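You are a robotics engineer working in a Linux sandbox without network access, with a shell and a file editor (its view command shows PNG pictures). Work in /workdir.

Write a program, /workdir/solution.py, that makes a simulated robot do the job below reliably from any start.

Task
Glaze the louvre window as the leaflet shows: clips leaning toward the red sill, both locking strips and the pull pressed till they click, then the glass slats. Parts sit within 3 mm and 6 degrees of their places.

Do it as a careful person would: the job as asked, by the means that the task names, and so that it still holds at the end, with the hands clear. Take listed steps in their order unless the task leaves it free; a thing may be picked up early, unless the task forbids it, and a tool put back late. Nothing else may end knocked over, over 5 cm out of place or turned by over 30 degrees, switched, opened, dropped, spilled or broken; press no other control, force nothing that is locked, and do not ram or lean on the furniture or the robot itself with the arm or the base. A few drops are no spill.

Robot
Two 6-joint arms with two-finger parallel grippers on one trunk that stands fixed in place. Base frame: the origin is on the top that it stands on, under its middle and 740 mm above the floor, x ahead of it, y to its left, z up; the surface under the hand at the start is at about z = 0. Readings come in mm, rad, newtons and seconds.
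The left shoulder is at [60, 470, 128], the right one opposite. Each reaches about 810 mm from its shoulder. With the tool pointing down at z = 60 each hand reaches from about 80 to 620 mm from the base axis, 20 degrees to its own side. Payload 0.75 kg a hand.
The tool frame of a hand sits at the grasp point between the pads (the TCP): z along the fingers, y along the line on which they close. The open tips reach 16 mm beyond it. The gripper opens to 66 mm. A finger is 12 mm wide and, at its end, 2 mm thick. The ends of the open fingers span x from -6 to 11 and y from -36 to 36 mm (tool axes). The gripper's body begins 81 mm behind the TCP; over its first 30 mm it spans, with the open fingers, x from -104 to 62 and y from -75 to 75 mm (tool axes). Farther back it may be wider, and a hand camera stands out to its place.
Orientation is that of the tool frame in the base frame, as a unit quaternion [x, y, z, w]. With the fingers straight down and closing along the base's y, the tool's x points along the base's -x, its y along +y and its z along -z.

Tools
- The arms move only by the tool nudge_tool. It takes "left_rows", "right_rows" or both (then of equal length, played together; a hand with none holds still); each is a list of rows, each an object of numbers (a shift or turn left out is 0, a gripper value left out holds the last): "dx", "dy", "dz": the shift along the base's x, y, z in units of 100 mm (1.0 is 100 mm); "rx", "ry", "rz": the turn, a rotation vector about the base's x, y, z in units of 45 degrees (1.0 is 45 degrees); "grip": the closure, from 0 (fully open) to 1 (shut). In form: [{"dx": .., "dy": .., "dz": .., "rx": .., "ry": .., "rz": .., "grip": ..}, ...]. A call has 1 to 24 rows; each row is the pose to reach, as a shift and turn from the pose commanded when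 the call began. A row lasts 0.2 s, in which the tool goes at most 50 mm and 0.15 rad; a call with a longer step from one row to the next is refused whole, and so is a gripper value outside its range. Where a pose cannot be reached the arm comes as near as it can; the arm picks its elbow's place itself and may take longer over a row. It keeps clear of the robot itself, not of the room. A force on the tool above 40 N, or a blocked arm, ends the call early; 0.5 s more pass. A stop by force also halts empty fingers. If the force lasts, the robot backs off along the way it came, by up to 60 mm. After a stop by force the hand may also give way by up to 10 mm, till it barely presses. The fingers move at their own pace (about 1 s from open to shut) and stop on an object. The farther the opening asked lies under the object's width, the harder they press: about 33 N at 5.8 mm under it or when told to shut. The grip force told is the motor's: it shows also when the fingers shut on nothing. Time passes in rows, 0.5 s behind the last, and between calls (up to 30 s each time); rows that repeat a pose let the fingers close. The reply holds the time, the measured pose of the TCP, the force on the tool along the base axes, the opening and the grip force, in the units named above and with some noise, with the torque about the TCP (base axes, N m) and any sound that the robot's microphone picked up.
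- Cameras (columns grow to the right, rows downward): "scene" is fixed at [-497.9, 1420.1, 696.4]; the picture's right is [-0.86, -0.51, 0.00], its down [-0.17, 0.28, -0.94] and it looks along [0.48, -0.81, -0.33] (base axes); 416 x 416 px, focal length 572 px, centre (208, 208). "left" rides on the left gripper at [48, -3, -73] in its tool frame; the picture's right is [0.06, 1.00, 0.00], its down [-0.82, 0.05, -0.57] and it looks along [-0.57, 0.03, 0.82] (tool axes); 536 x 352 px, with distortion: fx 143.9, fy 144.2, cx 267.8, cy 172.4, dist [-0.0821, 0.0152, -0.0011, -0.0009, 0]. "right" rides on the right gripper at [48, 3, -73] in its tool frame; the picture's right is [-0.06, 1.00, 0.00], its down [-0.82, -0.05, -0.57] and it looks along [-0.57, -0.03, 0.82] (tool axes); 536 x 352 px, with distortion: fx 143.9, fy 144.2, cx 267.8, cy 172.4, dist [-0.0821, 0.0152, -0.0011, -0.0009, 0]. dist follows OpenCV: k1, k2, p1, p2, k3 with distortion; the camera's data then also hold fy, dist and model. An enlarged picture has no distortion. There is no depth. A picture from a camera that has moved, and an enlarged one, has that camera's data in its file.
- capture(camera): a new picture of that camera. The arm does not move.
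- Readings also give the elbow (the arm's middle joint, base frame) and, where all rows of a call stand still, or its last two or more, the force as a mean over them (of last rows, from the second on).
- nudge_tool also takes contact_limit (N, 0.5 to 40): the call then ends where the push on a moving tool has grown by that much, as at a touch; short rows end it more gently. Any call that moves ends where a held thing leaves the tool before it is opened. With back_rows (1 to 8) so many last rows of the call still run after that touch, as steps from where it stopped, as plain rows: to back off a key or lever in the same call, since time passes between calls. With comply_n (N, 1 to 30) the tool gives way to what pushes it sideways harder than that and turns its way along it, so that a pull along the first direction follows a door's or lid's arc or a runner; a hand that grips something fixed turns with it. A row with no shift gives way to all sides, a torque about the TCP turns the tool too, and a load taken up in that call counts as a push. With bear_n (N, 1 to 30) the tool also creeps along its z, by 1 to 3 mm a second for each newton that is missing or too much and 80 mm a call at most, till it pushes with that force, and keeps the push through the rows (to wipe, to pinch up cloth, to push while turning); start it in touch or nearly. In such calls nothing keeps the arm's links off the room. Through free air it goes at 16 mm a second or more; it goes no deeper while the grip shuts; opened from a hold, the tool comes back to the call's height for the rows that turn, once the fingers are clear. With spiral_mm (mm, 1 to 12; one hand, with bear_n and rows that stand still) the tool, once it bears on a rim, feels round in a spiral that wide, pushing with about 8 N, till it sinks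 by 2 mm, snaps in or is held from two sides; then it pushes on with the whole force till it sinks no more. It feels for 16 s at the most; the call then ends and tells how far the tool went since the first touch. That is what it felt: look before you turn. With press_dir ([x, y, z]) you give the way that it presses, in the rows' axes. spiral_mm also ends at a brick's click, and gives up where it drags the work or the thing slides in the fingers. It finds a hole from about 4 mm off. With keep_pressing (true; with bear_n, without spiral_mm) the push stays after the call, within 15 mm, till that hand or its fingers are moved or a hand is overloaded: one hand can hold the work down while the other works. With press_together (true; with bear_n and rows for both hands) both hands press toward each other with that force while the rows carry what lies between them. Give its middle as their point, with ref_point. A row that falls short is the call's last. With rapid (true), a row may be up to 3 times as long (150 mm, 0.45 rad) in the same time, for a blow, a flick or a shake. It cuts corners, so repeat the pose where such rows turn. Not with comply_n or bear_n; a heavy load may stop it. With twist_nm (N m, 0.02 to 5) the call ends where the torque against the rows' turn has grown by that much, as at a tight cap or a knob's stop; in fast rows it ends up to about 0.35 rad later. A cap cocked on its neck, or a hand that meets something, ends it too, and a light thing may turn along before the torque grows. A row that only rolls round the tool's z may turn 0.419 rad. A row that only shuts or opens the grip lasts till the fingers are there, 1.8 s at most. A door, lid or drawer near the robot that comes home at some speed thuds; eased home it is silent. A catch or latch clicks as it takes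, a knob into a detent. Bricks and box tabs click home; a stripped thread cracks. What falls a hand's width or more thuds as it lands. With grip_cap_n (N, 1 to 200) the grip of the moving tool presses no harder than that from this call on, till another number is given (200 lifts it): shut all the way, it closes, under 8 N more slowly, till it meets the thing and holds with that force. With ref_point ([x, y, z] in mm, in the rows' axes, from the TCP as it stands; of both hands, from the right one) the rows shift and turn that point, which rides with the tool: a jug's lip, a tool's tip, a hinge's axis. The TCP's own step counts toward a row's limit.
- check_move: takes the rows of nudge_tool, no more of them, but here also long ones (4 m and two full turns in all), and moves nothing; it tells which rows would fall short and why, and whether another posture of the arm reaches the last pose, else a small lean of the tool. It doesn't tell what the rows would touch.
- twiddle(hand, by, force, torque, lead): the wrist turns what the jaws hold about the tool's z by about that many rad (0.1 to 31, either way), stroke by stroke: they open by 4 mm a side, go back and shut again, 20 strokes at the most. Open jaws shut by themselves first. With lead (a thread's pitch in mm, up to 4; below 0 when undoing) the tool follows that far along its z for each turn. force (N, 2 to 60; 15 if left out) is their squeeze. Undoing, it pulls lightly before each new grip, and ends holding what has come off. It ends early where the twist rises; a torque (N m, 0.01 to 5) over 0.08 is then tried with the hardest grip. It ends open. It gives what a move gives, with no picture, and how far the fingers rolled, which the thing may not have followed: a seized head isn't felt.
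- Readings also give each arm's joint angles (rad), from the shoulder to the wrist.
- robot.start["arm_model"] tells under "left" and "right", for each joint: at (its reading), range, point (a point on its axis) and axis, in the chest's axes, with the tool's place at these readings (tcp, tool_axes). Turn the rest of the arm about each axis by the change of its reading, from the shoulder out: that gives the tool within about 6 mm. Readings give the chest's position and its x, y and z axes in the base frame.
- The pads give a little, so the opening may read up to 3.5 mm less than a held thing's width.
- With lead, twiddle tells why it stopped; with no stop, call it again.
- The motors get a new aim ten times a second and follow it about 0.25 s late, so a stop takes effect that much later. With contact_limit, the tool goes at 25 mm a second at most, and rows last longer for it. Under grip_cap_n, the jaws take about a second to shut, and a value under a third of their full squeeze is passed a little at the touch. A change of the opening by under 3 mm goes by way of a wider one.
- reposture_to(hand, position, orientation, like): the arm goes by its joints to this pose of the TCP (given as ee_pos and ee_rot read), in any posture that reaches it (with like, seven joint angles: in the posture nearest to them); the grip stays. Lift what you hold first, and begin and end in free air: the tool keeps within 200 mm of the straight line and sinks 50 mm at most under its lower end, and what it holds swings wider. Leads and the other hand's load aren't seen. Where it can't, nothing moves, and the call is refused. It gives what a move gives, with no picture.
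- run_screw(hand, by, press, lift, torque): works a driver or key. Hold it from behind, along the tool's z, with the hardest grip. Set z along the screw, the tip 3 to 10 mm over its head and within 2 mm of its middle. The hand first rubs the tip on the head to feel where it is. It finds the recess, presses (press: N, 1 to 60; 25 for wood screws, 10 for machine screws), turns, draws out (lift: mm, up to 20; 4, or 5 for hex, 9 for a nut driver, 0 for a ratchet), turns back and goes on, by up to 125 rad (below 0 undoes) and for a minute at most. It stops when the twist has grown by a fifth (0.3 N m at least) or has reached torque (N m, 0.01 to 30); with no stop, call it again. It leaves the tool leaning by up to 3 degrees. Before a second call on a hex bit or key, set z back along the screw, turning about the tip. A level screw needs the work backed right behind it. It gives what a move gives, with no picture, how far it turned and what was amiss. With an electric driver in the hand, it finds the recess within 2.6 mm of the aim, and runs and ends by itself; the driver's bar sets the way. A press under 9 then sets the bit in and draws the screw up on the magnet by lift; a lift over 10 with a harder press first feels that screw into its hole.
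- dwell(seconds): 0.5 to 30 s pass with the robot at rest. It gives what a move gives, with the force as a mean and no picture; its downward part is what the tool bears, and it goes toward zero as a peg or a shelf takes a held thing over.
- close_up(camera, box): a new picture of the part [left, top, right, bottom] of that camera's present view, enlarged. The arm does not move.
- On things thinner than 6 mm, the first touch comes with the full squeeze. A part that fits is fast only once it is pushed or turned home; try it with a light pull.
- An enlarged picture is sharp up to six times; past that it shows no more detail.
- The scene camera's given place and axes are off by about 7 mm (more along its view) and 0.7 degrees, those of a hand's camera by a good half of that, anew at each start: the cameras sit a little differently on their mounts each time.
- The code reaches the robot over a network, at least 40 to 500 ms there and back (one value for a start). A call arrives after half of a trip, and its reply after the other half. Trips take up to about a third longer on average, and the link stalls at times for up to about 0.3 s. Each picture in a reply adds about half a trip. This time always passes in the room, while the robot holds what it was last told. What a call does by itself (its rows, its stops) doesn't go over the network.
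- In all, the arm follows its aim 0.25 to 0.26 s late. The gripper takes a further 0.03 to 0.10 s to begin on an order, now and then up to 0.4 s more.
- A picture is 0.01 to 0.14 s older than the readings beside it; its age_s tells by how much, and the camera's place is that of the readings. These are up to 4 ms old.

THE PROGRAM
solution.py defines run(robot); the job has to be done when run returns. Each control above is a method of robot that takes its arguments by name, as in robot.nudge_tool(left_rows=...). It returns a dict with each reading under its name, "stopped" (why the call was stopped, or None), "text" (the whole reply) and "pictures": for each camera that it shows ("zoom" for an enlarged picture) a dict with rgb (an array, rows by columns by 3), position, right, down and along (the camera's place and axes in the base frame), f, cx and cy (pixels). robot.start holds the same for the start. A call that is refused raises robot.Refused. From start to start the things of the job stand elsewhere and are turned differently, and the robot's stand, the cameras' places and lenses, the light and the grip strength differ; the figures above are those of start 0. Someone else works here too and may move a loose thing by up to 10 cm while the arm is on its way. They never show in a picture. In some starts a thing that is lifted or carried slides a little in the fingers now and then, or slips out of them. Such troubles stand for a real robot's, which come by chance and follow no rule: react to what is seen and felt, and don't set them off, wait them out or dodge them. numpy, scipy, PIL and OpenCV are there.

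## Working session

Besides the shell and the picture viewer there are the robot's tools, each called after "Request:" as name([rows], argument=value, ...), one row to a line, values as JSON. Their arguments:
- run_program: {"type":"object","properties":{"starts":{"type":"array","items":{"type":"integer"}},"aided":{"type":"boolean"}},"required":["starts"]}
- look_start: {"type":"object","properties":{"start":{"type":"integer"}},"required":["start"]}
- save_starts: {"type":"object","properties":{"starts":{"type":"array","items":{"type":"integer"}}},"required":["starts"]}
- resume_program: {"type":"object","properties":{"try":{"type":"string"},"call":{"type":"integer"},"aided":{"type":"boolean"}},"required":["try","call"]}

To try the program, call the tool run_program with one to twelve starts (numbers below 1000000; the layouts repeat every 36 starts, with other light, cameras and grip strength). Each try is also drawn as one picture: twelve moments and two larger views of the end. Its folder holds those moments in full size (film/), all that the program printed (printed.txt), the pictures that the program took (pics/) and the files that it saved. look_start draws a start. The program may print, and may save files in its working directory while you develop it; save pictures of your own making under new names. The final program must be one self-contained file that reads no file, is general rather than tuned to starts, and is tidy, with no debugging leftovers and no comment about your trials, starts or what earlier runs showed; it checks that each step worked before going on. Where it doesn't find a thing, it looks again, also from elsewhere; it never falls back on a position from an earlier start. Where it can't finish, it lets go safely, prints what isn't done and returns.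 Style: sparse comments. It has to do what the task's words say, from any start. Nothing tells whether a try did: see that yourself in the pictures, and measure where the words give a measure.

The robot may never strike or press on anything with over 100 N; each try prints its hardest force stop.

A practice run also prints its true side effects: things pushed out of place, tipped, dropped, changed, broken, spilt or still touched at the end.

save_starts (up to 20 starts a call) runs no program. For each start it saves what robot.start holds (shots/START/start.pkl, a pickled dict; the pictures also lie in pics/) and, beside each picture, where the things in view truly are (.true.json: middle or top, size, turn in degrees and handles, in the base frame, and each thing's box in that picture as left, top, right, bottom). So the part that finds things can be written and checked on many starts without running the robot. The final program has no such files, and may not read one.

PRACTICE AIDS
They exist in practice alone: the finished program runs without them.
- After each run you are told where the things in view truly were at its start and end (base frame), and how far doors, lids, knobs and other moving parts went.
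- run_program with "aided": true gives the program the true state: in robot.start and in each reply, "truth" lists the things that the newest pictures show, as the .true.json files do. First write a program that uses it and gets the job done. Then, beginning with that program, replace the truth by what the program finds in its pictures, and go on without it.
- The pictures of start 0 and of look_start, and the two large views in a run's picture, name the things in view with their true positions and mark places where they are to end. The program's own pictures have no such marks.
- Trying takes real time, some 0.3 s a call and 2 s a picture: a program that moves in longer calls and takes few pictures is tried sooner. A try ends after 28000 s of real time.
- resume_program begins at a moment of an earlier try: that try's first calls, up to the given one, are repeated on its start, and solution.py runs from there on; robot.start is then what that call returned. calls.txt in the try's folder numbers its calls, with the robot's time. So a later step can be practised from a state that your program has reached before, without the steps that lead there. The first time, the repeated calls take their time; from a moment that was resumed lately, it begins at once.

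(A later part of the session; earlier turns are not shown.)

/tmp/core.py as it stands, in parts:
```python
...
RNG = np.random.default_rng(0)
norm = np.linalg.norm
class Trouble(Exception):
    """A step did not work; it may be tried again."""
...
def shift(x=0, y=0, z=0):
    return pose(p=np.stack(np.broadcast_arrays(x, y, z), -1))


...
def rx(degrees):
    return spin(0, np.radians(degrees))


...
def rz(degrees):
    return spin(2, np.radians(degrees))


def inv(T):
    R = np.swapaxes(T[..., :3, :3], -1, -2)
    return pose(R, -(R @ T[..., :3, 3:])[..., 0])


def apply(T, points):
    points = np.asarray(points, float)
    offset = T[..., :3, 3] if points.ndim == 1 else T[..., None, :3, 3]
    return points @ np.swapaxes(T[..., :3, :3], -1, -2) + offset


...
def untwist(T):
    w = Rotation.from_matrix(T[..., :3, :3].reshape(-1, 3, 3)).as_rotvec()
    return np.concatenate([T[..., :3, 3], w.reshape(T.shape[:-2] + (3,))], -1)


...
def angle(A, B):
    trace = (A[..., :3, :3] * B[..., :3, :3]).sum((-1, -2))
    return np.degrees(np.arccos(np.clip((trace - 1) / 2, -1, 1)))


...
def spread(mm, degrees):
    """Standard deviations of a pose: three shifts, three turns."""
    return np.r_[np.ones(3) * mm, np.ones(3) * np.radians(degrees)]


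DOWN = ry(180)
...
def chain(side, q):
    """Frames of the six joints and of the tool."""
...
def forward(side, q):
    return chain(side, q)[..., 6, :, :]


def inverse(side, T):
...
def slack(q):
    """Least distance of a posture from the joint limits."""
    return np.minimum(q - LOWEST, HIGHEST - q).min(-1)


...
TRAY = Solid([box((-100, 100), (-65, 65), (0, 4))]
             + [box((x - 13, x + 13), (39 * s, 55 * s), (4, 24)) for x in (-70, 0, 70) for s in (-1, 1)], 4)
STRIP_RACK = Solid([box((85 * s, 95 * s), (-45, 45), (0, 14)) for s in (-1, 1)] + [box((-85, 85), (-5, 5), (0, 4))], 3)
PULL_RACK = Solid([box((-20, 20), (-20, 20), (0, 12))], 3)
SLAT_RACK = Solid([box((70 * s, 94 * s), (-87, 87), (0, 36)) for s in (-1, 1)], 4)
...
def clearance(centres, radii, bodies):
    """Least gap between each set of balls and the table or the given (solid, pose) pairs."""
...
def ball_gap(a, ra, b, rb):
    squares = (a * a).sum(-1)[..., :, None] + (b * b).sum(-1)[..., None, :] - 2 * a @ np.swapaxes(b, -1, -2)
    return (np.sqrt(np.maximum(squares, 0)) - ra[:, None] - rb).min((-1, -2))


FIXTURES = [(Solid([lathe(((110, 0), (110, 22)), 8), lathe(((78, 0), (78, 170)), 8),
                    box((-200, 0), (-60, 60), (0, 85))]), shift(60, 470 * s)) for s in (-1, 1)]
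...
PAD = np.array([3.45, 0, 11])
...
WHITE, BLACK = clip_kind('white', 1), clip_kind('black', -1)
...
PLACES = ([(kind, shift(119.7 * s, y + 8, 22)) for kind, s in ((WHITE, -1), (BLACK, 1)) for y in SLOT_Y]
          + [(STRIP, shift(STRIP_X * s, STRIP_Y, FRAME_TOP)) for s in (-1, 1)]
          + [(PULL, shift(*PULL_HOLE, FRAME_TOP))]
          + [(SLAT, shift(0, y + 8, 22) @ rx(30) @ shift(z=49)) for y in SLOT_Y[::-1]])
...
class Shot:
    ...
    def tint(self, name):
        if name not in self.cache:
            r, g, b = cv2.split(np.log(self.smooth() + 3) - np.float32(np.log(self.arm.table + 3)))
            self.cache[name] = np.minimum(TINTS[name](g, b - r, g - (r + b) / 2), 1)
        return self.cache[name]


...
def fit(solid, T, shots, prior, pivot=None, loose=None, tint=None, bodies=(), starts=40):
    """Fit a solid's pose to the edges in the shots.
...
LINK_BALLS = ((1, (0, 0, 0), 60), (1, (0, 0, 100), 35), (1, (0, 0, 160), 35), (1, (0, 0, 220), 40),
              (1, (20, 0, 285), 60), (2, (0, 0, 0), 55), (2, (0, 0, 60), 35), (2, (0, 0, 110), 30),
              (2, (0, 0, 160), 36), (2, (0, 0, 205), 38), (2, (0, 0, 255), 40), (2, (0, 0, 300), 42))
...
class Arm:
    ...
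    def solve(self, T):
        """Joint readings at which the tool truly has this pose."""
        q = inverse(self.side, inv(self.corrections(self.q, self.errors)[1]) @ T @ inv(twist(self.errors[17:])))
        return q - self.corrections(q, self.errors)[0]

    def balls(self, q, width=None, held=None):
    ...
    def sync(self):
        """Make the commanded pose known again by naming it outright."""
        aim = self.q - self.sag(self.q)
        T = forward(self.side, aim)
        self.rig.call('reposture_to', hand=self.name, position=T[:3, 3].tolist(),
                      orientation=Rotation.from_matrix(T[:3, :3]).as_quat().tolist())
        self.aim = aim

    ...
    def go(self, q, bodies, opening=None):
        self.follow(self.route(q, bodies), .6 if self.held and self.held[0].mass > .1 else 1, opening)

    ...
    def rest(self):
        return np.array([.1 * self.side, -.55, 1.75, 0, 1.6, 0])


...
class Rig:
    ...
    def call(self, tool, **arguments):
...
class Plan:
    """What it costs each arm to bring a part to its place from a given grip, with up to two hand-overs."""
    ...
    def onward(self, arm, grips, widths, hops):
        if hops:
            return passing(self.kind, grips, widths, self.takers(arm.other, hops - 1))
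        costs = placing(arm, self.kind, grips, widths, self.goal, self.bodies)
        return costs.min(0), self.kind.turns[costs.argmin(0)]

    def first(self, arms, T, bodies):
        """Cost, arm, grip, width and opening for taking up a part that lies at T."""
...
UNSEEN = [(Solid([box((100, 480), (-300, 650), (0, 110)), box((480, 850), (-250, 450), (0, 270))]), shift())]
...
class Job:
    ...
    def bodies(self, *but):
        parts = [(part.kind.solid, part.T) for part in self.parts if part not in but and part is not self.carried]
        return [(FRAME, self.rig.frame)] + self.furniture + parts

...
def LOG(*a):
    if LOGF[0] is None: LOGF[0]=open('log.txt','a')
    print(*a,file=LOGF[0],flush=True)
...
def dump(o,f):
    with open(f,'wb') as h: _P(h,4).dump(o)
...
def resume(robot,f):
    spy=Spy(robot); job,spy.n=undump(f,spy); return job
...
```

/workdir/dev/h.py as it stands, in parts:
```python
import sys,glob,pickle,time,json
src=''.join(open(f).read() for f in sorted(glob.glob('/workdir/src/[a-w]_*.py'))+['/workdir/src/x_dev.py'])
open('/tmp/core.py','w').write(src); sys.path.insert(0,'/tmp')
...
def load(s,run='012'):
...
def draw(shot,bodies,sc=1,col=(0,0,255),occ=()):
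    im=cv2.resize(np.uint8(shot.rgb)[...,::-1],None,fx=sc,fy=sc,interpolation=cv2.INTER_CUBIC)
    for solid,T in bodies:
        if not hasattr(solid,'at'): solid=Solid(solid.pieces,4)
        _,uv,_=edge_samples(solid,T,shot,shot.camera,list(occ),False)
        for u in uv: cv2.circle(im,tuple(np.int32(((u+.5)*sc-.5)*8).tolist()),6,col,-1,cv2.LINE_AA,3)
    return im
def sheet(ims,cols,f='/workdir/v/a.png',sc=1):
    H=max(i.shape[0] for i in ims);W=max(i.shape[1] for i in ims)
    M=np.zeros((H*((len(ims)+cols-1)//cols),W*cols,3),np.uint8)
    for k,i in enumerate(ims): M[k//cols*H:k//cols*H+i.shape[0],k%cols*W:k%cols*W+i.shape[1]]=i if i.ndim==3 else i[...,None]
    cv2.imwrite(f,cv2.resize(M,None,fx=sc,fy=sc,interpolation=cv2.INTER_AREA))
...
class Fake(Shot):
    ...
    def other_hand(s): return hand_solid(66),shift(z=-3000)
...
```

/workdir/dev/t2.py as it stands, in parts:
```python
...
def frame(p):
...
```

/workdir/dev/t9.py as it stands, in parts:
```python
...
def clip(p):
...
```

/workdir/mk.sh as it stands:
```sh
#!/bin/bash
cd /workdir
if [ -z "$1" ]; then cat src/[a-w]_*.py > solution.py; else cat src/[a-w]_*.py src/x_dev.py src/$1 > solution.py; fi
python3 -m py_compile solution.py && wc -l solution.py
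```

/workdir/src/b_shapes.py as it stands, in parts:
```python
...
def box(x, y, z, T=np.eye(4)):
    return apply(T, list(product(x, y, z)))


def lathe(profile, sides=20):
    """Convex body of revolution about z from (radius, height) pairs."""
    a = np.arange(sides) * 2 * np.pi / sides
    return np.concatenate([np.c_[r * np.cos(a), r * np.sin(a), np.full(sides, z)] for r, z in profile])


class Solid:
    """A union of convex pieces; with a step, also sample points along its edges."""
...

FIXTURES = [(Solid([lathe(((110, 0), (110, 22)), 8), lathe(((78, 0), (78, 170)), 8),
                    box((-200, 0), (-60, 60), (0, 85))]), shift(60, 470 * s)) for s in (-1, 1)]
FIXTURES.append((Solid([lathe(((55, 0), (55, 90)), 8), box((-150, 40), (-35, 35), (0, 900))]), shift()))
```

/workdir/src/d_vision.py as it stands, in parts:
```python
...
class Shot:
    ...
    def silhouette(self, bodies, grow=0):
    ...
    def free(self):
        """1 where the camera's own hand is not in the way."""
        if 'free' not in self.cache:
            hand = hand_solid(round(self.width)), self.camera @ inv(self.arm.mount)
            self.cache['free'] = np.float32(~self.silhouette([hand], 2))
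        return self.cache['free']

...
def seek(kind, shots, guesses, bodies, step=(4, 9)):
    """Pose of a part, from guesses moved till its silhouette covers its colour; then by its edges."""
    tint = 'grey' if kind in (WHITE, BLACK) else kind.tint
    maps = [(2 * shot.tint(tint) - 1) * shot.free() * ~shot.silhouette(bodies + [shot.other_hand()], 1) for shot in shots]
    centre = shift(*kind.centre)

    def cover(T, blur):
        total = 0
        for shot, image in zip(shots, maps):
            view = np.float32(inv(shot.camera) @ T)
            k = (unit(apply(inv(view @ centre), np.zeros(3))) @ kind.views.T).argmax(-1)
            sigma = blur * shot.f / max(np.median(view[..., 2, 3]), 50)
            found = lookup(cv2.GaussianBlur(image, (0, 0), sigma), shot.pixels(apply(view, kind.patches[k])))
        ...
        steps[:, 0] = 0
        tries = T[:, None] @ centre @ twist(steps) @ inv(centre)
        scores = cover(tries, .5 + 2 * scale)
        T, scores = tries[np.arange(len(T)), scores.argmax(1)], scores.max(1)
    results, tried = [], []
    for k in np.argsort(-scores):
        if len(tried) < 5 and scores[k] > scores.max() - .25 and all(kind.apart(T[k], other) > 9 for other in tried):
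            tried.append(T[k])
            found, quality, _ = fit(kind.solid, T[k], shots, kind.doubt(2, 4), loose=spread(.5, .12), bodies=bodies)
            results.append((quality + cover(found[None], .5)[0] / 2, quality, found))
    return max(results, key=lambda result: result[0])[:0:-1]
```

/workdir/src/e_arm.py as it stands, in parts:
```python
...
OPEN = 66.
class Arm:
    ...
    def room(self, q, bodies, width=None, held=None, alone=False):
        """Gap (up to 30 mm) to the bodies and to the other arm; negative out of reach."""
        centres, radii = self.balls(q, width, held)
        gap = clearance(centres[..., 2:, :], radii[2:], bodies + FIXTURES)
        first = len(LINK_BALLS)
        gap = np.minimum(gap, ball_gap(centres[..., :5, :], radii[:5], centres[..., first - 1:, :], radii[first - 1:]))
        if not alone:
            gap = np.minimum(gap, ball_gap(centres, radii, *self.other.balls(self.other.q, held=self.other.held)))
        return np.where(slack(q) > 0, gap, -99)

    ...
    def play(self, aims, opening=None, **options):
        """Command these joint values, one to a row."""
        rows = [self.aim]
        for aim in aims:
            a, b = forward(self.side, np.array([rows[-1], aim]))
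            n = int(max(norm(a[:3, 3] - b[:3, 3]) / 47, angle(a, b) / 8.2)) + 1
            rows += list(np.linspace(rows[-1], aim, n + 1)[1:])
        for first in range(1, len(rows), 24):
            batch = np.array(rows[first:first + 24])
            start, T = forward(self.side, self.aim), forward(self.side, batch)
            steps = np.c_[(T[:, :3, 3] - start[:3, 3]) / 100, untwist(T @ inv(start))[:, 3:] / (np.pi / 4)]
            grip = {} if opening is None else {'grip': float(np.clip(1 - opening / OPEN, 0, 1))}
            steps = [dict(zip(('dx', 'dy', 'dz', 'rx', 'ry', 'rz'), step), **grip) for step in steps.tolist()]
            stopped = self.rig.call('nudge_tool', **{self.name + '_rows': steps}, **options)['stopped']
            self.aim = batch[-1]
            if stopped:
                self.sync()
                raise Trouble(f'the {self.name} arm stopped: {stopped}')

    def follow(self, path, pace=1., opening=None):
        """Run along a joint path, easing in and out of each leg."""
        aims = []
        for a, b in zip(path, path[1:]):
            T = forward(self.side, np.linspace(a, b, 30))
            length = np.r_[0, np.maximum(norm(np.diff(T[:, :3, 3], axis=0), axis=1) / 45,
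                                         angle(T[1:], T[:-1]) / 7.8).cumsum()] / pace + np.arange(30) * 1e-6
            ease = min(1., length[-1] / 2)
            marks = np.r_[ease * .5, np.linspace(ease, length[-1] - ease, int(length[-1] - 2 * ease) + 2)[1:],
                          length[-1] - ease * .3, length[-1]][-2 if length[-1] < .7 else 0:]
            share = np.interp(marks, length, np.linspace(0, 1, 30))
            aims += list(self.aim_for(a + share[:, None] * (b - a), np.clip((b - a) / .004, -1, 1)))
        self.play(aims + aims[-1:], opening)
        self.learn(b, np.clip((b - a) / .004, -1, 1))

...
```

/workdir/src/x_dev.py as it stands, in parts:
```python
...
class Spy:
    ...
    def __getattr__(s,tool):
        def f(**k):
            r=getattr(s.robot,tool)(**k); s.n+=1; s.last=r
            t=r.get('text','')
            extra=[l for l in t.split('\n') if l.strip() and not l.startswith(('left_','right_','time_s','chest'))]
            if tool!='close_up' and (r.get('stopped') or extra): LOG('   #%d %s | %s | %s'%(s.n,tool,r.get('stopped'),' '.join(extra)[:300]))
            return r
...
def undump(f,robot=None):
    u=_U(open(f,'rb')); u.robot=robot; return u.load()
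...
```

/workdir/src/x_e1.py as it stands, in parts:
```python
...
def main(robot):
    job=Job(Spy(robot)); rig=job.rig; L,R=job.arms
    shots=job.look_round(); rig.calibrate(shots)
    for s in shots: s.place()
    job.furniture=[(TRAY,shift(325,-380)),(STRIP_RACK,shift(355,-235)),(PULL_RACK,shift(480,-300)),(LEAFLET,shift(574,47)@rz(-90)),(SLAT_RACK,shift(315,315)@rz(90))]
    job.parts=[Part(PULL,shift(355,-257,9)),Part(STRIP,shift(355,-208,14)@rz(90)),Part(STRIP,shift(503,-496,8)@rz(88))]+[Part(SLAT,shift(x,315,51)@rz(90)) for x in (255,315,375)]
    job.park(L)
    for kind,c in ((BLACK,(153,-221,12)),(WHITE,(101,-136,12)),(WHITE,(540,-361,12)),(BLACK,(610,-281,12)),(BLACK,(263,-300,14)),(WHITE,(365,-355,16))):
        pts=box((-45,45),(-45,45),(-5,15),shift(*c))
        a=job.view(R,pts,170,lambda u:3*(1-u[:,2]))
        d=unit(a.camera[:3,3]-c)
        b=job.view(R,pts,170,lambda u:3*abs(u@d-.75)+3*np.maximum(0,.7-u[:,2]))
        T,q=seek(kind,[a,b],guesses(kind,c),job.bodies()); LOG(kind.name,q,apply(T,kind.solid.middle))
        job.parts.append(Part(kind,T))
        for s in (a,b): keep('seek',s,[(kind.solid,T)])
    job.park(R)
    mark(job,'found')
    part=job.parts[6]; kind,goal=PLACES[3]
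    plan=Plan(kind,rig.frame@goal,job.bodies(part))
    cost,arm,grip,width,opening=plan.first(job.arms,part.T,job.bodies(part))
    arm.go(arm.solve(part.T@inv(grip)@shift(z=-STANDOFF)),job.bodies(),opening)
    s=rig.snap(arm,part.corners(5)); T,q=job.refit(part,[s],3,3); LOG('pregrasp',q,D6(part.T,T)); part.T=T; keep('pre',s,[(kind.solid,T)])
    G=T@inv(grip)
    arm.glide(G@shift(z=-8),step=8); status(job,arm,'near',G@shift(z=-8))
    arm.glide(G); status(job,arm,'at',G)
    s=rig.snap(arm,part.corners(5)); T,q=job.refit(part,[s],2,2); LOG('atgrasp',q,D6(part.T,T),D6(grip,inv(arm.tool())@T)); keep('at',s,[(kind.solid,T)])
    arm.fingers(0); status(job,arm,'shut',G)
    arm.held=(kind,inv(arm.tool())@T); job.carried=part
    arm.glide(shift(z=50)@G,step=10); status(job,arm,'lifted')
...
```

View /workdir/v/a.png

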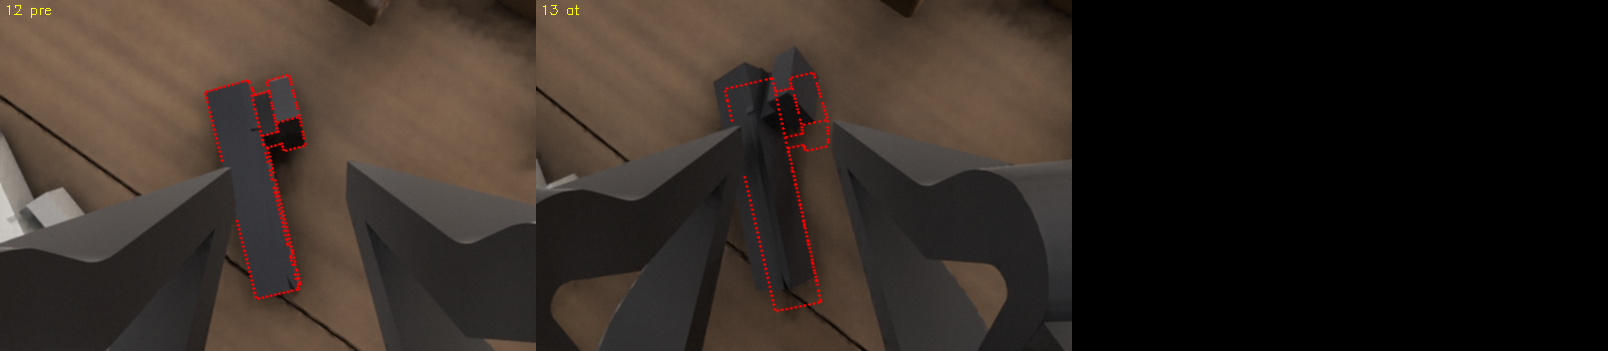

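```bash
cd /workdir && python3 - <<'E'
s=open('src/x_dev.py').read()
s=s.replace("'time_s','chest'))]","'time_s','chest','left joints allow','right joints allow'))]")
open('src/x_dev.py','w').write(s)
E
cd dev; cat > p2.py <<'E'
from h import *
M=undump('/workdir/runs/015_start0/moves.pkl')
job,n=undump('/workdir/runs/015_start0/found.pkl'); R=job.arms[1]
for m in M[-3:]:
    print(m[1],m[3],m[4]); c,r=R.balls(m[1],28); 
    for b in FIXTURES: print('  ',clearance(c[2:],r[2:],[b]))
    print(forward(-1,m[1])[:3].round(2)); print(chain(-1,m[1])[:,:3,3])
E
python3 p2.py; grep -n "check_move" -r ../src ../runs/00*/printed.txt | head -3
```

```text
[ 1.71 -0.45  2.8  -0.94  0.6  -1.52] [ 1.64 -0.45  2.75 -0.91  0.64 -1.46] [ 1.72 -0.44  2.8  -0.94  0.6  -1.53]
   20.10696827331479
   30.0
   30.0
[[   0.54    0.74    0.4   120.13]
 [   0.61   -0.67    0.42 -250.93]
 [   0.58    0.02   -0.82   49.99]]
[[  60.   -470.    128.  ]
 [  60.   -470.    128.  ]
 [  70.76 -545.23  424.26]
 [  50.62 -404.45  283.63]
 [  40.55 -334.06  213.32]
 [  40.55 -334.06  213.32]
 [ 120.13 -250.93   49.99]]
[ 1.59 -0.24  2.8  -1.3   0.44 -1.21] [ 1.53 -0.26  2.76 -1.2   0.48 -1.21] [ 1.59 -0.24  2.81 -1.31  0.43 -1.21]
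   10.42185475342842
   12.298637443235028
   12.298637443235028
[[   0.54    0.74    0.4   137.3 ]
 [   0.61   -0.67    0.41 -236.53]
 [   0.58    0.02   -0.82   20.24]]
[[  60.   -470.    128.  ]
 [  60.   -470.    128.  ]
 [  60.32 -484.63  433.5 ]
 [  57.9  -374.21  266.77]
 [  56.69 -318.99  183.4 ]
 [  56.69 -318.99  183.4 ]
 [ 137.3  -236.53   20.24]]
[ 1.57 -0.2   2.8  -1.4   0.42 -1.12] [ 1.52 -0.22  2.76 -1.3   0.45 -1.13] [ 1.59 -0.19  2.81 -1.42  0.41 -1.12]
   5.8813918433994825
   5.8813918433994825
   5.8813918433994825
[[   0.54    0.74    0.41  141.03]
 [   0.61   -0.68    0.41 -233.26]
 [   0.58    0.03   -0.82   13.96]]
[[  60.   -470.    128.  ]
 [  60.   -470.    128.  ]
 [  60.   -470.57  433.85]
 [  60.01 -367.24  262.62]
 [  60.02 -315.57  177.  ]
 [  60.02 -315.57  177.  ]
 [ 141.03 -233.26   13.96]]
```

View /workdir/runs/015_start0/film.png

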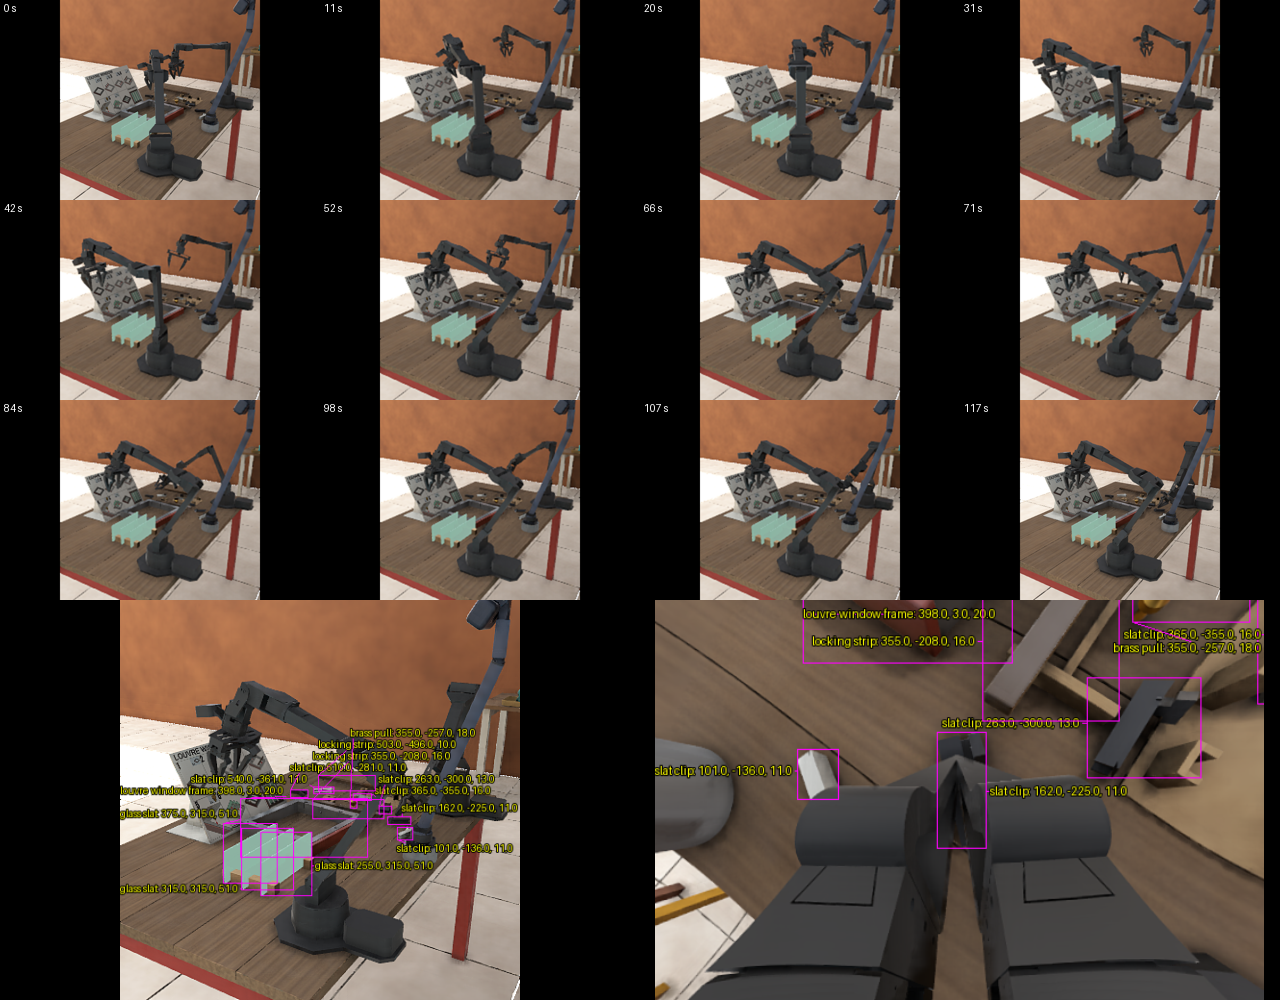

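```bash
cd /workdir && cat > src/x_e2.py <<'E'
def run(robot):
    job=Job(robot); L,R=job.arms; out=[]
    for a in job.arms: a.sync()
    for a in job.arms: a.go(a.rest(),UNSEEN)
    a=R; tries=0
    while len(out)<420:
        mode=len(out)%3
        if mode==0:
            q=RNG.uniform([-.8,-1.25,2.9,-2.9,.2,-2.9],[1.9,.9,2.95,2.9,2.1,2.9])
        elif mode==1:
            p=[RNG.uniform(-60,200),RNG.uniform(-200,100),RNG.uniform(20,450)]
            q=inverse(-1,shift(*p)@rz(RNG.uniform(0,360))@rx(RNG.uniform(0,70))@DOWN@rz(RNG.uniform(0,360)))
        else:
            ang=RNG.uniform(-1,2.2); r=RNG.uniform(60,220)
            p=[60+r*np.cos(ang),-470+r*np.sin(ang),RNG.uniform(10,400)]
            q=inverse(-1,shift(*p)@rz(RNG.uniform(0,360))@rx(RNG.uniform(0,70))@DOWN@rz(RNG.uniform(0,360)))
        if slack(q)<0 or forward(-1,q)[2,3]<5: continue
        s=np.r_[np.linspace(0,.6,9)[1:],np.linspace(.6,1,17)[1:]]
        path=a.aim+s[:,None]*(q-a.aim)
        start,T=forward(-1,a.aim),forward(-1,path)
        steps=np.c_[(T[:,:3,3]-start[:3,3])/100,untwist(T@inv(start))[:,3:]/(np.pi/4)]
        try: t=robot.check_move(right_rows=[dict(zip(('dx','dy','dz','rx','ry','rz'),r)) for r in steps.tolist()])['text']
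        except robot.Refused as e: t='REF '+str(e)
        out.append((path,t))
    pickle.dump(out,open('probe.pkl','wb'))
E
./mk.sh x_e2.py
```

```text
1358 solution.py
```

Request:
run_program(starts=[0])

```text
start 0: the program ran to its end; ended at 37 s after 424 calls; force stops 0; side effects: none; picture: runs/016_start0/film.png
truly, at the start (base frame, mm): louvre window frame middle [398.0, 3.0, 20.0], turned -96.0 degrees; slat clip middle [101.0, -136.0, 11.0], turned 156.0 degrees; slat clip middle [365.0, -355.0, 16.0], turned -100.0 degrees; slat clip middle [540.0, -361.0, 11.0], turned 109.0 degrees; slat clip middle [153.0, -221.0, 11.0], turned -42.0 degrees; slat clip middle [263.0, -300.0, 13.0], turned -90.0 degrees; slat clip middle [610.0, -281.0, 11.0], turned 90.0 degrees; glass slat middle [255.0, 315.0, 51.0], turned -90.0 degrees; glass slat middle [315.0, 315.0, 51.0], turned -90.0 degrees; glass slat middle [375.0, 315.0, 51.0], turned -90.0 degrees; locking strip middle [355.0, -208.0, 16.0], turned -90.0 degrees; locking strip middle [503.0, -496.0, 10.0], turned -92.0 degrees; brass pull middle [355.0, -257.0, 18.0], turned 30.0 degrees; leaflet middle [671.0, 47.0, 133.0], turned -90.0 degrees
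truly, at the end (base frame, mm): louvre window frame middle [398.0, 3.0, 20.0], turned -96.0 degrees; slat clip middle [101.0, -136.0, 11.0], turned 156.0 degrees; slat clip middle [365.0, -355.0, 16.0], turned -100.0 degrees; slat clip middle [540.0, -361.0, 11.0], turned 109.0 degrees; slat clip middle [153.0, -221.0, 11.0], turned -42.0 degrees; slat clip middle [263.0, -300.0, 13.0], turned -90.0 degrees; slat clip middle [610.0, -281.0, 11.0], turned 90.0 degrees; glass slat middle [255.0, 315.0, 51.0], turned -90.0 degrees; glass slat middle [315.0, 315.0, 51.0], turned -90.0 degrees; glass slat middle [375.0, 315.0, 51.0], turned -90.0 degrees; locking strip middle [355.0, -208.0, 16.0], turned -90.0 degrees; locking strip middle [503.0, -496.0, 10.0], turned -92.0 degrees; brass pull middle [355.0, -257.0, 18.0], turned 30.0 degrees
```

```bash
cd /workdir && python3 -c "
import pickle
o=pickle.load(open('runs/016_start0/probe.pkl','rb'))
for p,t in o[:9]: print(p[-1].round(2),t[:420].replace('\n',' | '))"
```

```text
[ 1.85 -1.03  2.9   0.02  0.72 -2.74] right hand would fall short: row 12, 13, 14, 15, 16, 17, 18, 19, 20, 21, 22, 23, 24 (row 12: joint 6 at its end (1 is at the shoulder); short by 4.0 mm and 1.187 rad; no clear posture reaches the last pose from here; it does with the tool turned by [-0.209, -0.14, -0.052] rad about the base axes)
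[ 1.01  0.3   1.29  0.98  1.88 -0.22] every row is in reach
[ 0.28 -0.3   1.8  -0.25  2.01  0.65] every row is in reach
[ 0.97 -1.05  2.94 -2.52  1.88 -2.33] right hand would fall short: row 18, 19, 20, 21, 22, 23, 24 (row 18: joint 5 at its end (1 is at the shoulder); short by 10.0 mm and 5.376 rad; another posture of the arm reaches the last pose)
[ 1.82  0.36  1.92 -1.15  0.67  0.52] right hand would fall short: row 22, 23, 24 (row 22: the arm would meet the robot's body; short by 20.0 mm and 0.052 rad; no clear posture reaches the last pose from here)
[ 1.77 -0.48  2.53 -0.29  1.68  2.46] every row is in reach
[-0.37 -0.93  2.92  0.71  1.66  1.18] right hand would fall short: row 17, 18, 19, 20, 21, 22, 23, 24 (row 17: the arm would meet the robot's body; short by 10.0 mm and 0.07 rad; no clear posture reaches the last pose from here; it does with the tool turned by [-0.506, 0.0, 0.105] rad about the base axes)
[1.05 0.53 1.41 0.83 1.48 1.92] every row is in reach
[ 0.05 -0.74  2.28 -0.66  1.98 -2.82] every row is in reach
```

```bash
cd /workdir/dev && cat > p3.py <<'E'
from h import *
import re,collections
o=pickle.load(open('/workdir/runs/016_start0/probe.pkl','rb'))
job,n=undump('/workdir/runs/015_start0/found.pkl'); R=job.arms[1]; R.errors[:]=0
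good,bad=[],[]; why=collections.Counter()
for p,t in o:
    m=re.search(r'\(row (\d+): ([^;]*);',t)
    if not m: good+=list(p); why[t[:20]]+=1; continue
    k=int(m[1])-1; why[m[2]]+=1; good+=list(p[:max(k-1,0)])
    if 'body' in m[2]: bad.append(p[k])
print(why); good=np.array(good); bad=np.array(bad); pickle.dump((good,bad),open('/tmp/gb.pkl','wb'))
def feats(q):
    c,r=R.balls(q,66); f=len(LINK_BALLS)
    return np.c_[ball_gap(c[:,:5],r[:5],c[:,f-1:],r[f-1:]),clearance(c[:,2:]+(0,0,0),r[2:],[FIXTURES[1]]),ball_gap(c[:,2:],r[2:],np.c_[np.zeros((40,2)),np.arange(40)*15.],np.zeros(40)),q[:,2]]
G,B=feats(good),feats(bad)
print('good min',G.min(0),G[:,3].max())
for b,q in sorted(zip(B.tolist(),bad.tolist()),key=lambda x:x[0][2])[::3]: print(np.array(b),np.array(q),forward(-1,np.array(q))[:3,3].round())
E
python3 p3.py
```

```text
Counter({'every row is in reac': 232, "the arm would meet the robot's body": 112, 'joint 6 at its end (1 is at the shoulder)': 51, 'joint 4 at its end (1 is at the shoulder)': 13, "the arm can't take that pose from this posture": 5, 'joint 5 at its end (1 is at the shoulder)': 4, 'joint 5, 6 at its end (1 is at the shoulder)': 2, 'the arm is stretched': 1})
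good min [-18.94 -22.18 -29.63   0.44] 2.9490802968462577
[222.24  30.   -35.92   1.46] [ 1.69  0.46  1.46 -0.28  1.35  2.44] [ 59. -21.  80.]
[184.36  30.   -26.8    0.7 ] [1.66 0.58 0.7  0.1  1.9  2.26] [ -2.  19. 235.]
[238.81  15.14 -21.3    1.49] [ 1.65  0.53  1.49 -0.27  0.81  1.54] [54. 67. 39.]
[233.36  30.   -12.82   1.83] [1.66 0.15 1.83 0.06 0.74 1.4 ] [ 11. -10. 116.]
[236.55  30.    -4.73   1.66] [ 1.59  0.14  1.66  0.44  0.61 -0.72] [  3.  57. 213.]
[238.81  30.    -1.92   1.49] [1.4  0.19 1.49 0.99 1.51 0.54] [-34. -35. 268.]
[236.18  30.     9.4    1.68] [1.38 0.27 1.68 0.63 1.04 2.31] [ 46.  -2. 122.]
[ 43.81   8.28 215.58   2.85] [ 1.31  0.66  2.85  1.77  2.04 -1.52] [ -60. -244.  120.]
[ 24.04  30.   228.38   2.92] [ 1.74 -0.69  2.92  0.78  0.32  1.54] [ -20. -266.   62.]
[ 55.82 -19.06 231.72   2.56] [ 0.97  0.44  2.56  0.88  1.74 -0.39] [ -12. -305.   93.]
[ 22.57  30.   240.33   2.76] [ 1.15 -0.33  2.76  0.93  1.14 -2.35] [ -21. -295.   69.]
[ 22.33  30.   251.84   2.9 ] [ 1.12 -0.12  2.9   1.45  1.71  0.46] [ -75. -298.  169.]
[ 51.93  -1.52 260.8    2.82] [ 0.39  0.57  2.82  1.88  1.81 -1.66] [ 180. -221.   90.]
[ 33.06  23.87 269.24   2.89] [ 1.6   0.28  2.89 -1.5   1.57  1.51] [ 255. -346.  100.]
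[ 13.42  30.   277.12   2.6 ] [ 1.17 -0.25  2.6  -0.54  1.86  1.94] [ 167. -470.  146.]
[ 52.89  15.77 289.51   2.57] [ 1.01  0.24  2.57 -0.8   1.49 -1.19] [ 234. -460.   60.]
[ -9.92  30.   296.85   2.81] [ 0.55 -0.63  2.81  0.76  1.24  1.41] [  69. -311.   85.]
[ -4.44  30.   307.47   2.72] [ 1.15 -0.97  2.72 -0.04  1.1  -1.58] [ 121. -347.  100.]
[ 19.75   6.06 316.07   2.65] [ 0.92  0.19  2.65 -0.8   1.62 -0.65] [ 216. -502.   92.]
[ 33.53  30.   332.05   2.59] [ 0.92 -0.52  2.59 -0.27  1.19  1.9 ] [ 188. -384.   81.]
[ -0.53  30.   344.51   2.59] [ 1.04 -0.8   2.59 -0.35  1.77  0.66] [ 138. -470.  143.]
[ 17.43  30.   364.78   2.94] [ 0.9  -0.42  2.94 -1.48  1.06  0.05] [ 290. -460.   94.]
[ -5.02  30.   368.7    2.86] [ 1.61 -1.04  2.86  1.4   1.81  1.46] [-131. -470.  236.]
[  7.74  30.   371.84   2.68] [-0.3  -0.91  2.68 -0.24  1.25 -0.33] [ 161. -549.  108.]
[ 32.02  30.   379.03   2.54] [-0.28 -0.53  2.54 -0.06  1.26  1.69] [ 196. -521.   91.]
[ 37.43  30.   380.39   2.38] [ 0.57  0.09  2.38 -0.22  1.79  0.6 ] [ 165. -454.  102.]
[ 51.89  30.   391.04   2.45] [-0.4  -0.24  2.45  0.06  1.32 -1.7 ] [ 204. -518.   70.]
[ 22.26  30.   392.8    2.5 ] [ 0.29  0.06  2.5  -0.31  1.59 -1.58] [ 156. -505.   72.]
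[ 60.07   0.92 399.04   2.76] [ 0.4   0.22  2.76 -1.27  1.4   0.57] [ 242. -598.   70.]
[-16.21  30.   402.56   2.86] [ 0.76 -1.11  2.86 -0.64  1.02  2.37] [ 224. -454.  106.]
[ 35.67  23.84 404.1    2.64] [-0.46  0.08  2.64  0.86  1.43  1.04] [ 214. -379.   70.]
[ 51.58  28.72 407.35   2.53] [-1.44 -0.09  2.53  0.3   1.29  0.23] [ 132. -585.   42.]
[ 59.53  30.   411.57   2.46] [-0.04 -0.12  2.46 -0.    1.34  0.47] [ 195. -476.   53.]
[ 20.88  30.   414.52   2.77] [-0.07 -0.06  2.77 -1.54  1.94 -1.71] [ 178. -665.  221.]
[ 48.76  21.81 425.34   2.51] [-1.33 -0.03  2.51  0.4   1.41 -1.23] [ 160. -558.   56.]
[ 20.54  30.   446.36   2.69] [-0.31  0.17  2.69 -0.85  1.73  1.84] [  71. -628.  120.]
[ 53.29   4.64 460.56   2.5 ] [-0.52  0.22  2.5  -0.7   1.6   0.02] [  86. -634.   78.]
[ 36.13  -1.6  478.91   2.88] [-0.76  0.32  2.88 -2.62  1.39  1.94] [ 210. -750.   50.]
```

```bash
cd /workdir/dev && cat > p4.py <<'E'
from h import *
good,bad=pickle.load(open('/tmp/gb.pkl','rb'))
bad=np.r_[bad,[[1.64,-.45,2.77,-.91,.64,-1.46],[1.53,-.26,2.78,-1.2,.48,-1.21],[1.52,-.22,2.78,-1.3,.45,-1.13]]]
job,n=undump('/workdir/runs/015_start0/found.pkl'); R=job.arms[1]; R.errors[:]=0
def bal(q): return R.balls(q,66)
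cg,r=bal(good); cb,_=bal(bad)
f=len(LINK_BALLS)
pole=lambda c:clearance(c[:,2:],r[2:],[FIXTURES[2]])
kb=(pole(cb)>2.5)&(ball_gap(cb[:,:5],r[:5],cb[:,f-1:],r[f-1:])>2.5); kg=(pole(cg)>2.5)&(clearance(cg[:,2:],r[2:],FIXTURES[:2])>2.5)
cb,cg=cb[kb],cg[kg]; print(len(cb),len(cg))
res=[]
for z0,z1 in product((-50,0,60,100),(60,100,130,160,200)):
  if z1<z0: continue
  def d(c):
    c=c[:,f-2:]; p=c-(60,-470,0); p[...,2]-=np.clip(p[...,2],z0,z1); return norm(p,axis=2)
  for k in (0,.5,1,1.5,2):
    b=(d(cb)-k*r[f-2:]).min(1); g=(d(cg)-k*r[f-2:]).min(1)
    res.append(((g<b.max()).sum(),z0,z1,k,b.max().round(),np.percentile(b,[10,50,90]).round(),g.min().round()))
for x in sorted(res,key=lambda x:x[0])[:6]: print(x)
E
python3 p4.py
```

```text
57 7985
(np.int64(152), -50, 60, 1, np.float64(126.0), array([ 82., 105., 113.]), np.float64(86.0))
(np.int64(152), 0, 60, 1, np.float64(126.0), array([ 82., 105., 113.]), np.float64(86.0))
(np.int64(153), 60, 60, 1, np.float64(126.0), array([ 82., 105., 114.]), np.float64(86.0))
(np.int64(232), -50, 60, 0, np.float64(144.0), array([ 94., 117., 137.]), np.float64(106.0))
(np.int64(232), 0, 60, 0, np.float64(144.0), array([ 94., 117., 137.]), np.float64(106.0))
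(np.int64(232), 60, 60, 0, np.float64(144.0), array([ 94., 117., 137.]), np.float64(106.0))
```

```bash
cd /workdir && python3 - <<'E'
s=open('src/b_shapes.py').read()
s=s.replace("""FIXTURES = [(Solid([lathe(((110, 0), (110, 22)), 8), lathe(((78, 0), (78, 170)), 8),
                    box((-200, 0), (-60, 60), (0, 85))]), shift(60, 470 * s)) for s in (-1, 1)]
FIXTURES.append((Solid([lathe(((55, 0), (55, 90)), 8), box((-150, 40), (-35, 35), (0, 900))]), shift()))""",
"""FOOT = Solid([lathe(((128, 0), (128, 90), (100, 150), (50, 185)), 12), box((-220, 0), (-70, 70), (0, 90))])
POLE = Solid([lathe(((55, 0), (55, 90)), 8), box((-150, 40), (-35, 35), (0, 900))])
FIXTURES = [(FOOT, shift(60, 470)), (FOOT, shift(60, -470)), (POLE, shift())]""")
open('src/b_shapes.py','w').write(s)
s=open('src/e_arm.py').read()
a=s.index("        for first in range(1, len(rows), 24):"); b=s.index("    def follow(")
s=s[:a]+'''        rows = np.array(rows[1:])
        grip = {} if opening is None else {'grip': float(np.clip(1 - opening / OPEN, 0, 1))}
        while len(rows):
            start, T = forward(self.side, self.aim), forward(self.side, rows[:24])
            T = T[:np.r_[angle(T, start) > 160, True].argmax()]
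            steps = np.c_[(T[:, :3, 3] - start[:3, 3]) / 100, untwist(T @ inv(start))[:, 3:] / (np.pi / 4)]
            steps = [dict(zip(('dx', 'dy', 'dz', 'rx', 'ry', 'rz'), step), **grip) for step in steps.tolist()]
            reply = self.rig.call('nudge_tool', **{self.name + '_rows': steps}, **options)
            self.aim, rows = rows[len(T) - 1], rows[len(T):]
            if reply['stopped'] or 'out of reach' in reply['text']:
                self.sync()
                raise Trouble(f"the {self.name} arm stopped: {reply['stopped'] or 'out of reach'}")

'''+s[b:]
s=s.replace("gap = clearance(centres[..., 2:, :], radii[2:], bodies + FIXTURES)","gap = clearance(centres[..., 4:, :], radii[4:], bodies + FIXTURES)")
open('src/e_arm.py','w').write(s)
E
cd dev; cat > p5.py <<'E'
from h import *
P=undump('/workdir/runs/015_start0/pics.pkl'); job,n=undump('/workdir/runs/015_start0/found.pkl')
ims=[]
for k,(kind,c) in enumerate(((BLACK,(153,-221,11)),(WHITE,(101,-136,11)),(WHITE,(540,-361,11)),(BLACK,(610,-281,11)),(BLACK,(263,-300,13)),(WHITE,(365,-355,16)))):
    a,b=P[2*k][1],P[2*k+1][1]; T=P[2*k][2][0][1]
    out=[]
    for ss,lo in (([a],None),([b],None),([a,b],spread(1.5,.3))):
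        T2,q,_=fit(kind.solid,T,ss,spread(4,3),loose=lo); out.append('%.2f %s low %.1f'%(q,apply(T2,kind.solid.middle)-c,apply(T2,kind.solid.corners)[:,2].min()))
    print(' | '.join(out))
for s in (a,b): ims+=[draw(s,[(kind.solid,T)]),np.uint8(s.tint('grey')*255)]
sheet(ims,4,sc=.8)
E
python3 p5.py
```

```text
0.91 [-1.93 -0.94  1.99] low 1.2 | 0.88 [-1.77 -0.37  1.18] low 0.9 | 0.89 [-1.81 -0.54  1.4 ] low 0.9
0.85 [-1.35 -0.8   7.61] low 6.9 | 0.88 [ 0.38 -1.51  5.24] low 5.0 | 0.87 [-0.53 -1.24  6.56] low 6.2
0.91 [-1.92 -0.43  5.8 ] low 5.6 | 0.90 [-2.85  0.93  2.11] low 2.2 | 0.89 [-2.39  0.22  4.19] low 4.3
0.91 [-2.61  0.1   1.89] low 2.0 | 0.90 [-3.31  1.17 -0.35] low -0.3 | 0.89 [-2.89  0.71  0.62] low 0.6
0.88 [-2.61 -0.57  2.33] low 1.7 | 0.88 [-1.92 -0.39  2.22] low 1.6 | 0.87 [-2.18 -0.49  2.14] low 1.9
0.30 [-0.96 -0.73  1.84] low -7.8 | 0.20 [-3.87 -4.27  1.42] low -8.7 | 0.25 [-3.78 -0.53  0.11] low -9.5
```

View /workdir/v/a.png

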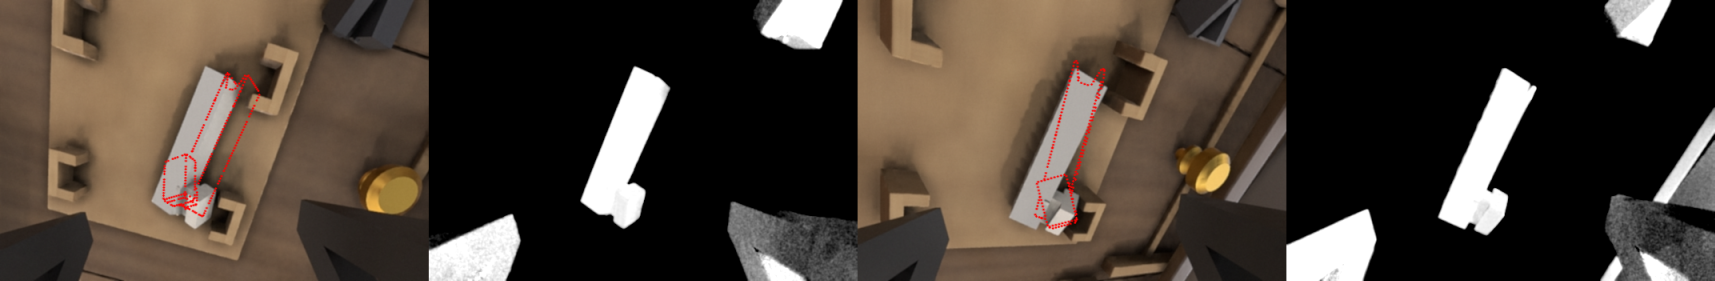

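```bash
cd /workdir && python3 - <<'E'
s=open('src/d_vision.py').read()
s=s.replace("""    maps = [(2 * shot.tint(tint) - 1) * shot.free() * ~shot.silhouette(bodies + [shot.other_hand()], 1) for shot in shots]
""","""    alike = [body for body in bodies if body[0] not in (TRAY, STRIP_RACK, PULL_RACK, SLAT_RACK)]
    maps = []
    for shot in shots:
        image = 2 * shot.tint(tint) - 1
        maps.append(np.where(shot.silhouette(alike + [shot.other_hand()], 1), np.minimum(image, 0) / 2, image) * shot.free())
""")
s=s.replace("loose=spread(.5, .12), bodies=bodies)","loose=spread(1.2, .25), bodies=bodies)")
open('src/d_vision.py','w').write(s)
s=open('src/x_e1.py').read()
a=s.index("    job=Job(Spy"); b=s.index("    part=job.parts[6]")
s=s[:a]+"    job=resume(robot,'/workdir/runs/015_start0/found.pkl'); rig=job.rig; L,R=job.arms\n"+s[b:]
s=s.replace("part=job.parts[6]","part=job.parts[9]")
s=s.replace("    arm.go(arm.solve(part.T@inv","    LOG('plan',cost,arm.name,apply(inv(grip),PAD),inv(grip)[:3,2],inv(grip)[:3,0],plan.onward(arm,grip[None],np.array([width]),0)[0])\n    arm.go(arm.solve(part.T@inv")
open('src/x_e1.py','w').write(s)
E
./mk.sh x_e1.py; cd dev; cat > p6.py <<'E'
from h import *
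job,n=undump('/workdir/runs/015_start0/found.pkl'); rig=job.rig
for i in range(6,11):
  part=job.parts[i]
  for kind,goal in PLACES[:6]:
    if kind is part.kind:
        plan=Plan(kind,rig.frame@goal,job.bodies(part)); r=plan.first(job.arms,part.T,job.bodies(part))
        print(i,kind.name,round(r[0],1),r[1].name if len(r)>1 else '',end=' | ')
  print()
E
python3 p6.py
```

```text
1381 solution.py
6 black clip 2.0 right | 6 black clip 2.2 right | 6 black clip 6.2 right | 
7 white clip 0.8 left | 7 white clip 0.8 left | 7 white clip 5.3 right | 
8 white clip 5.2 right | 8 white clip 5.2 right | 8 white clip 5.2 right | 
9 black clip 5.8 right | 9 black clip 5.8 right | 9 black clip 6.4 right | 
10 black clip 12.8 right | 10 black clip 12.8 right | 10 black clip 12.8 right | 
```

```bash
cd /workdir && sed -i 's/part=job.parts\[9\]/part=job.parts[6]/' src/x_e1.py && ./mk.sh x_e1.py
```

```text
1381 solution.py
```

Request:
resume_program(try="015_start0", call=54)

```text
start 0: the program ran to its end; ended at 135 s after 24 calls; force stops 0; side effects: none; picture: runs/017_start0/film.png
truly, at the start (base frame, mm): louvre window frame middle [398.0, 3.0, 20.0], turned -96.0 degrees; slat clip middle [101.0, -136.0, 11.0], turned 156.0 degrees; slat clip middle [365.0, -355.0, 16.0], turned -100.0 degrees; slat clip middle [540.0, -361.0, 11.0], turned 109.0 degrees; slat clip middle [153.0, -221.0, 11.0], turned -42.0 degrees; slat clip middle [263.0, -300.0, 13.0], turned -90.0 degrees; slat clip middle [610.0, -281.0, 11.0], turned 90.0 degrees; glass slat middle [255.0, 315.0, 51.0], turned -90.0 degrees; glass slat middle [315.0, 315.0, 51.0], turned -90.0 degrees; glass slat middle [375.0, 315.0, 51.0], turned -90.0 degrees; locking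 strip middle [355.0, -208.0, 16.0], turned -90.0 degrees; locking strip middle [503.0, -496.0, 10.0], turned -92.0 degrees; brass pull middle [355.0, -257.0, 18.0], turned 30.0 degrees; leaflet middle [671.0, 47.0, 133.0], turned -90.0 degrees
truly, at the end (base frame, mm): louvre window frame middle [398.0, 3.0, 20.0], turned -96.0 degrees; slat clip middle [101.0, -136.0, 11.0], turned 156.0 degrees; slat clip middle [365.0, -355.0, 16.0], turned -100.0 degrees; slat clip middle [321.0, -108.0, 52.0], turned -96.0 degrees; slat clip middle [263.0, -300.0, 13.0], turned -90.0 degrees; slat clip middle [610.0, -281.0, 11.0], turned 90.0 degrees; glass slat middle [255.0, 315.0, 51.0], turned -90.0 degrees; glass slat middle [315.0, 315.0, 51.0], turned -90.0 degrees; glass slat middle [375.0, 315.0, 51.0], turned -90.0 degrees; locking strip middle [355.0, -208.0, 16.0], turned -90.0 degrees; locking strip middle [503.0, -496.0, 10.0], turned -92.0 degrees; brass pull middle [355.0, -257.0, 18.0], turned 30.0 degrees; leaflet middle [671.0, 47.0, 133.0], turned -90.0 degrees
```

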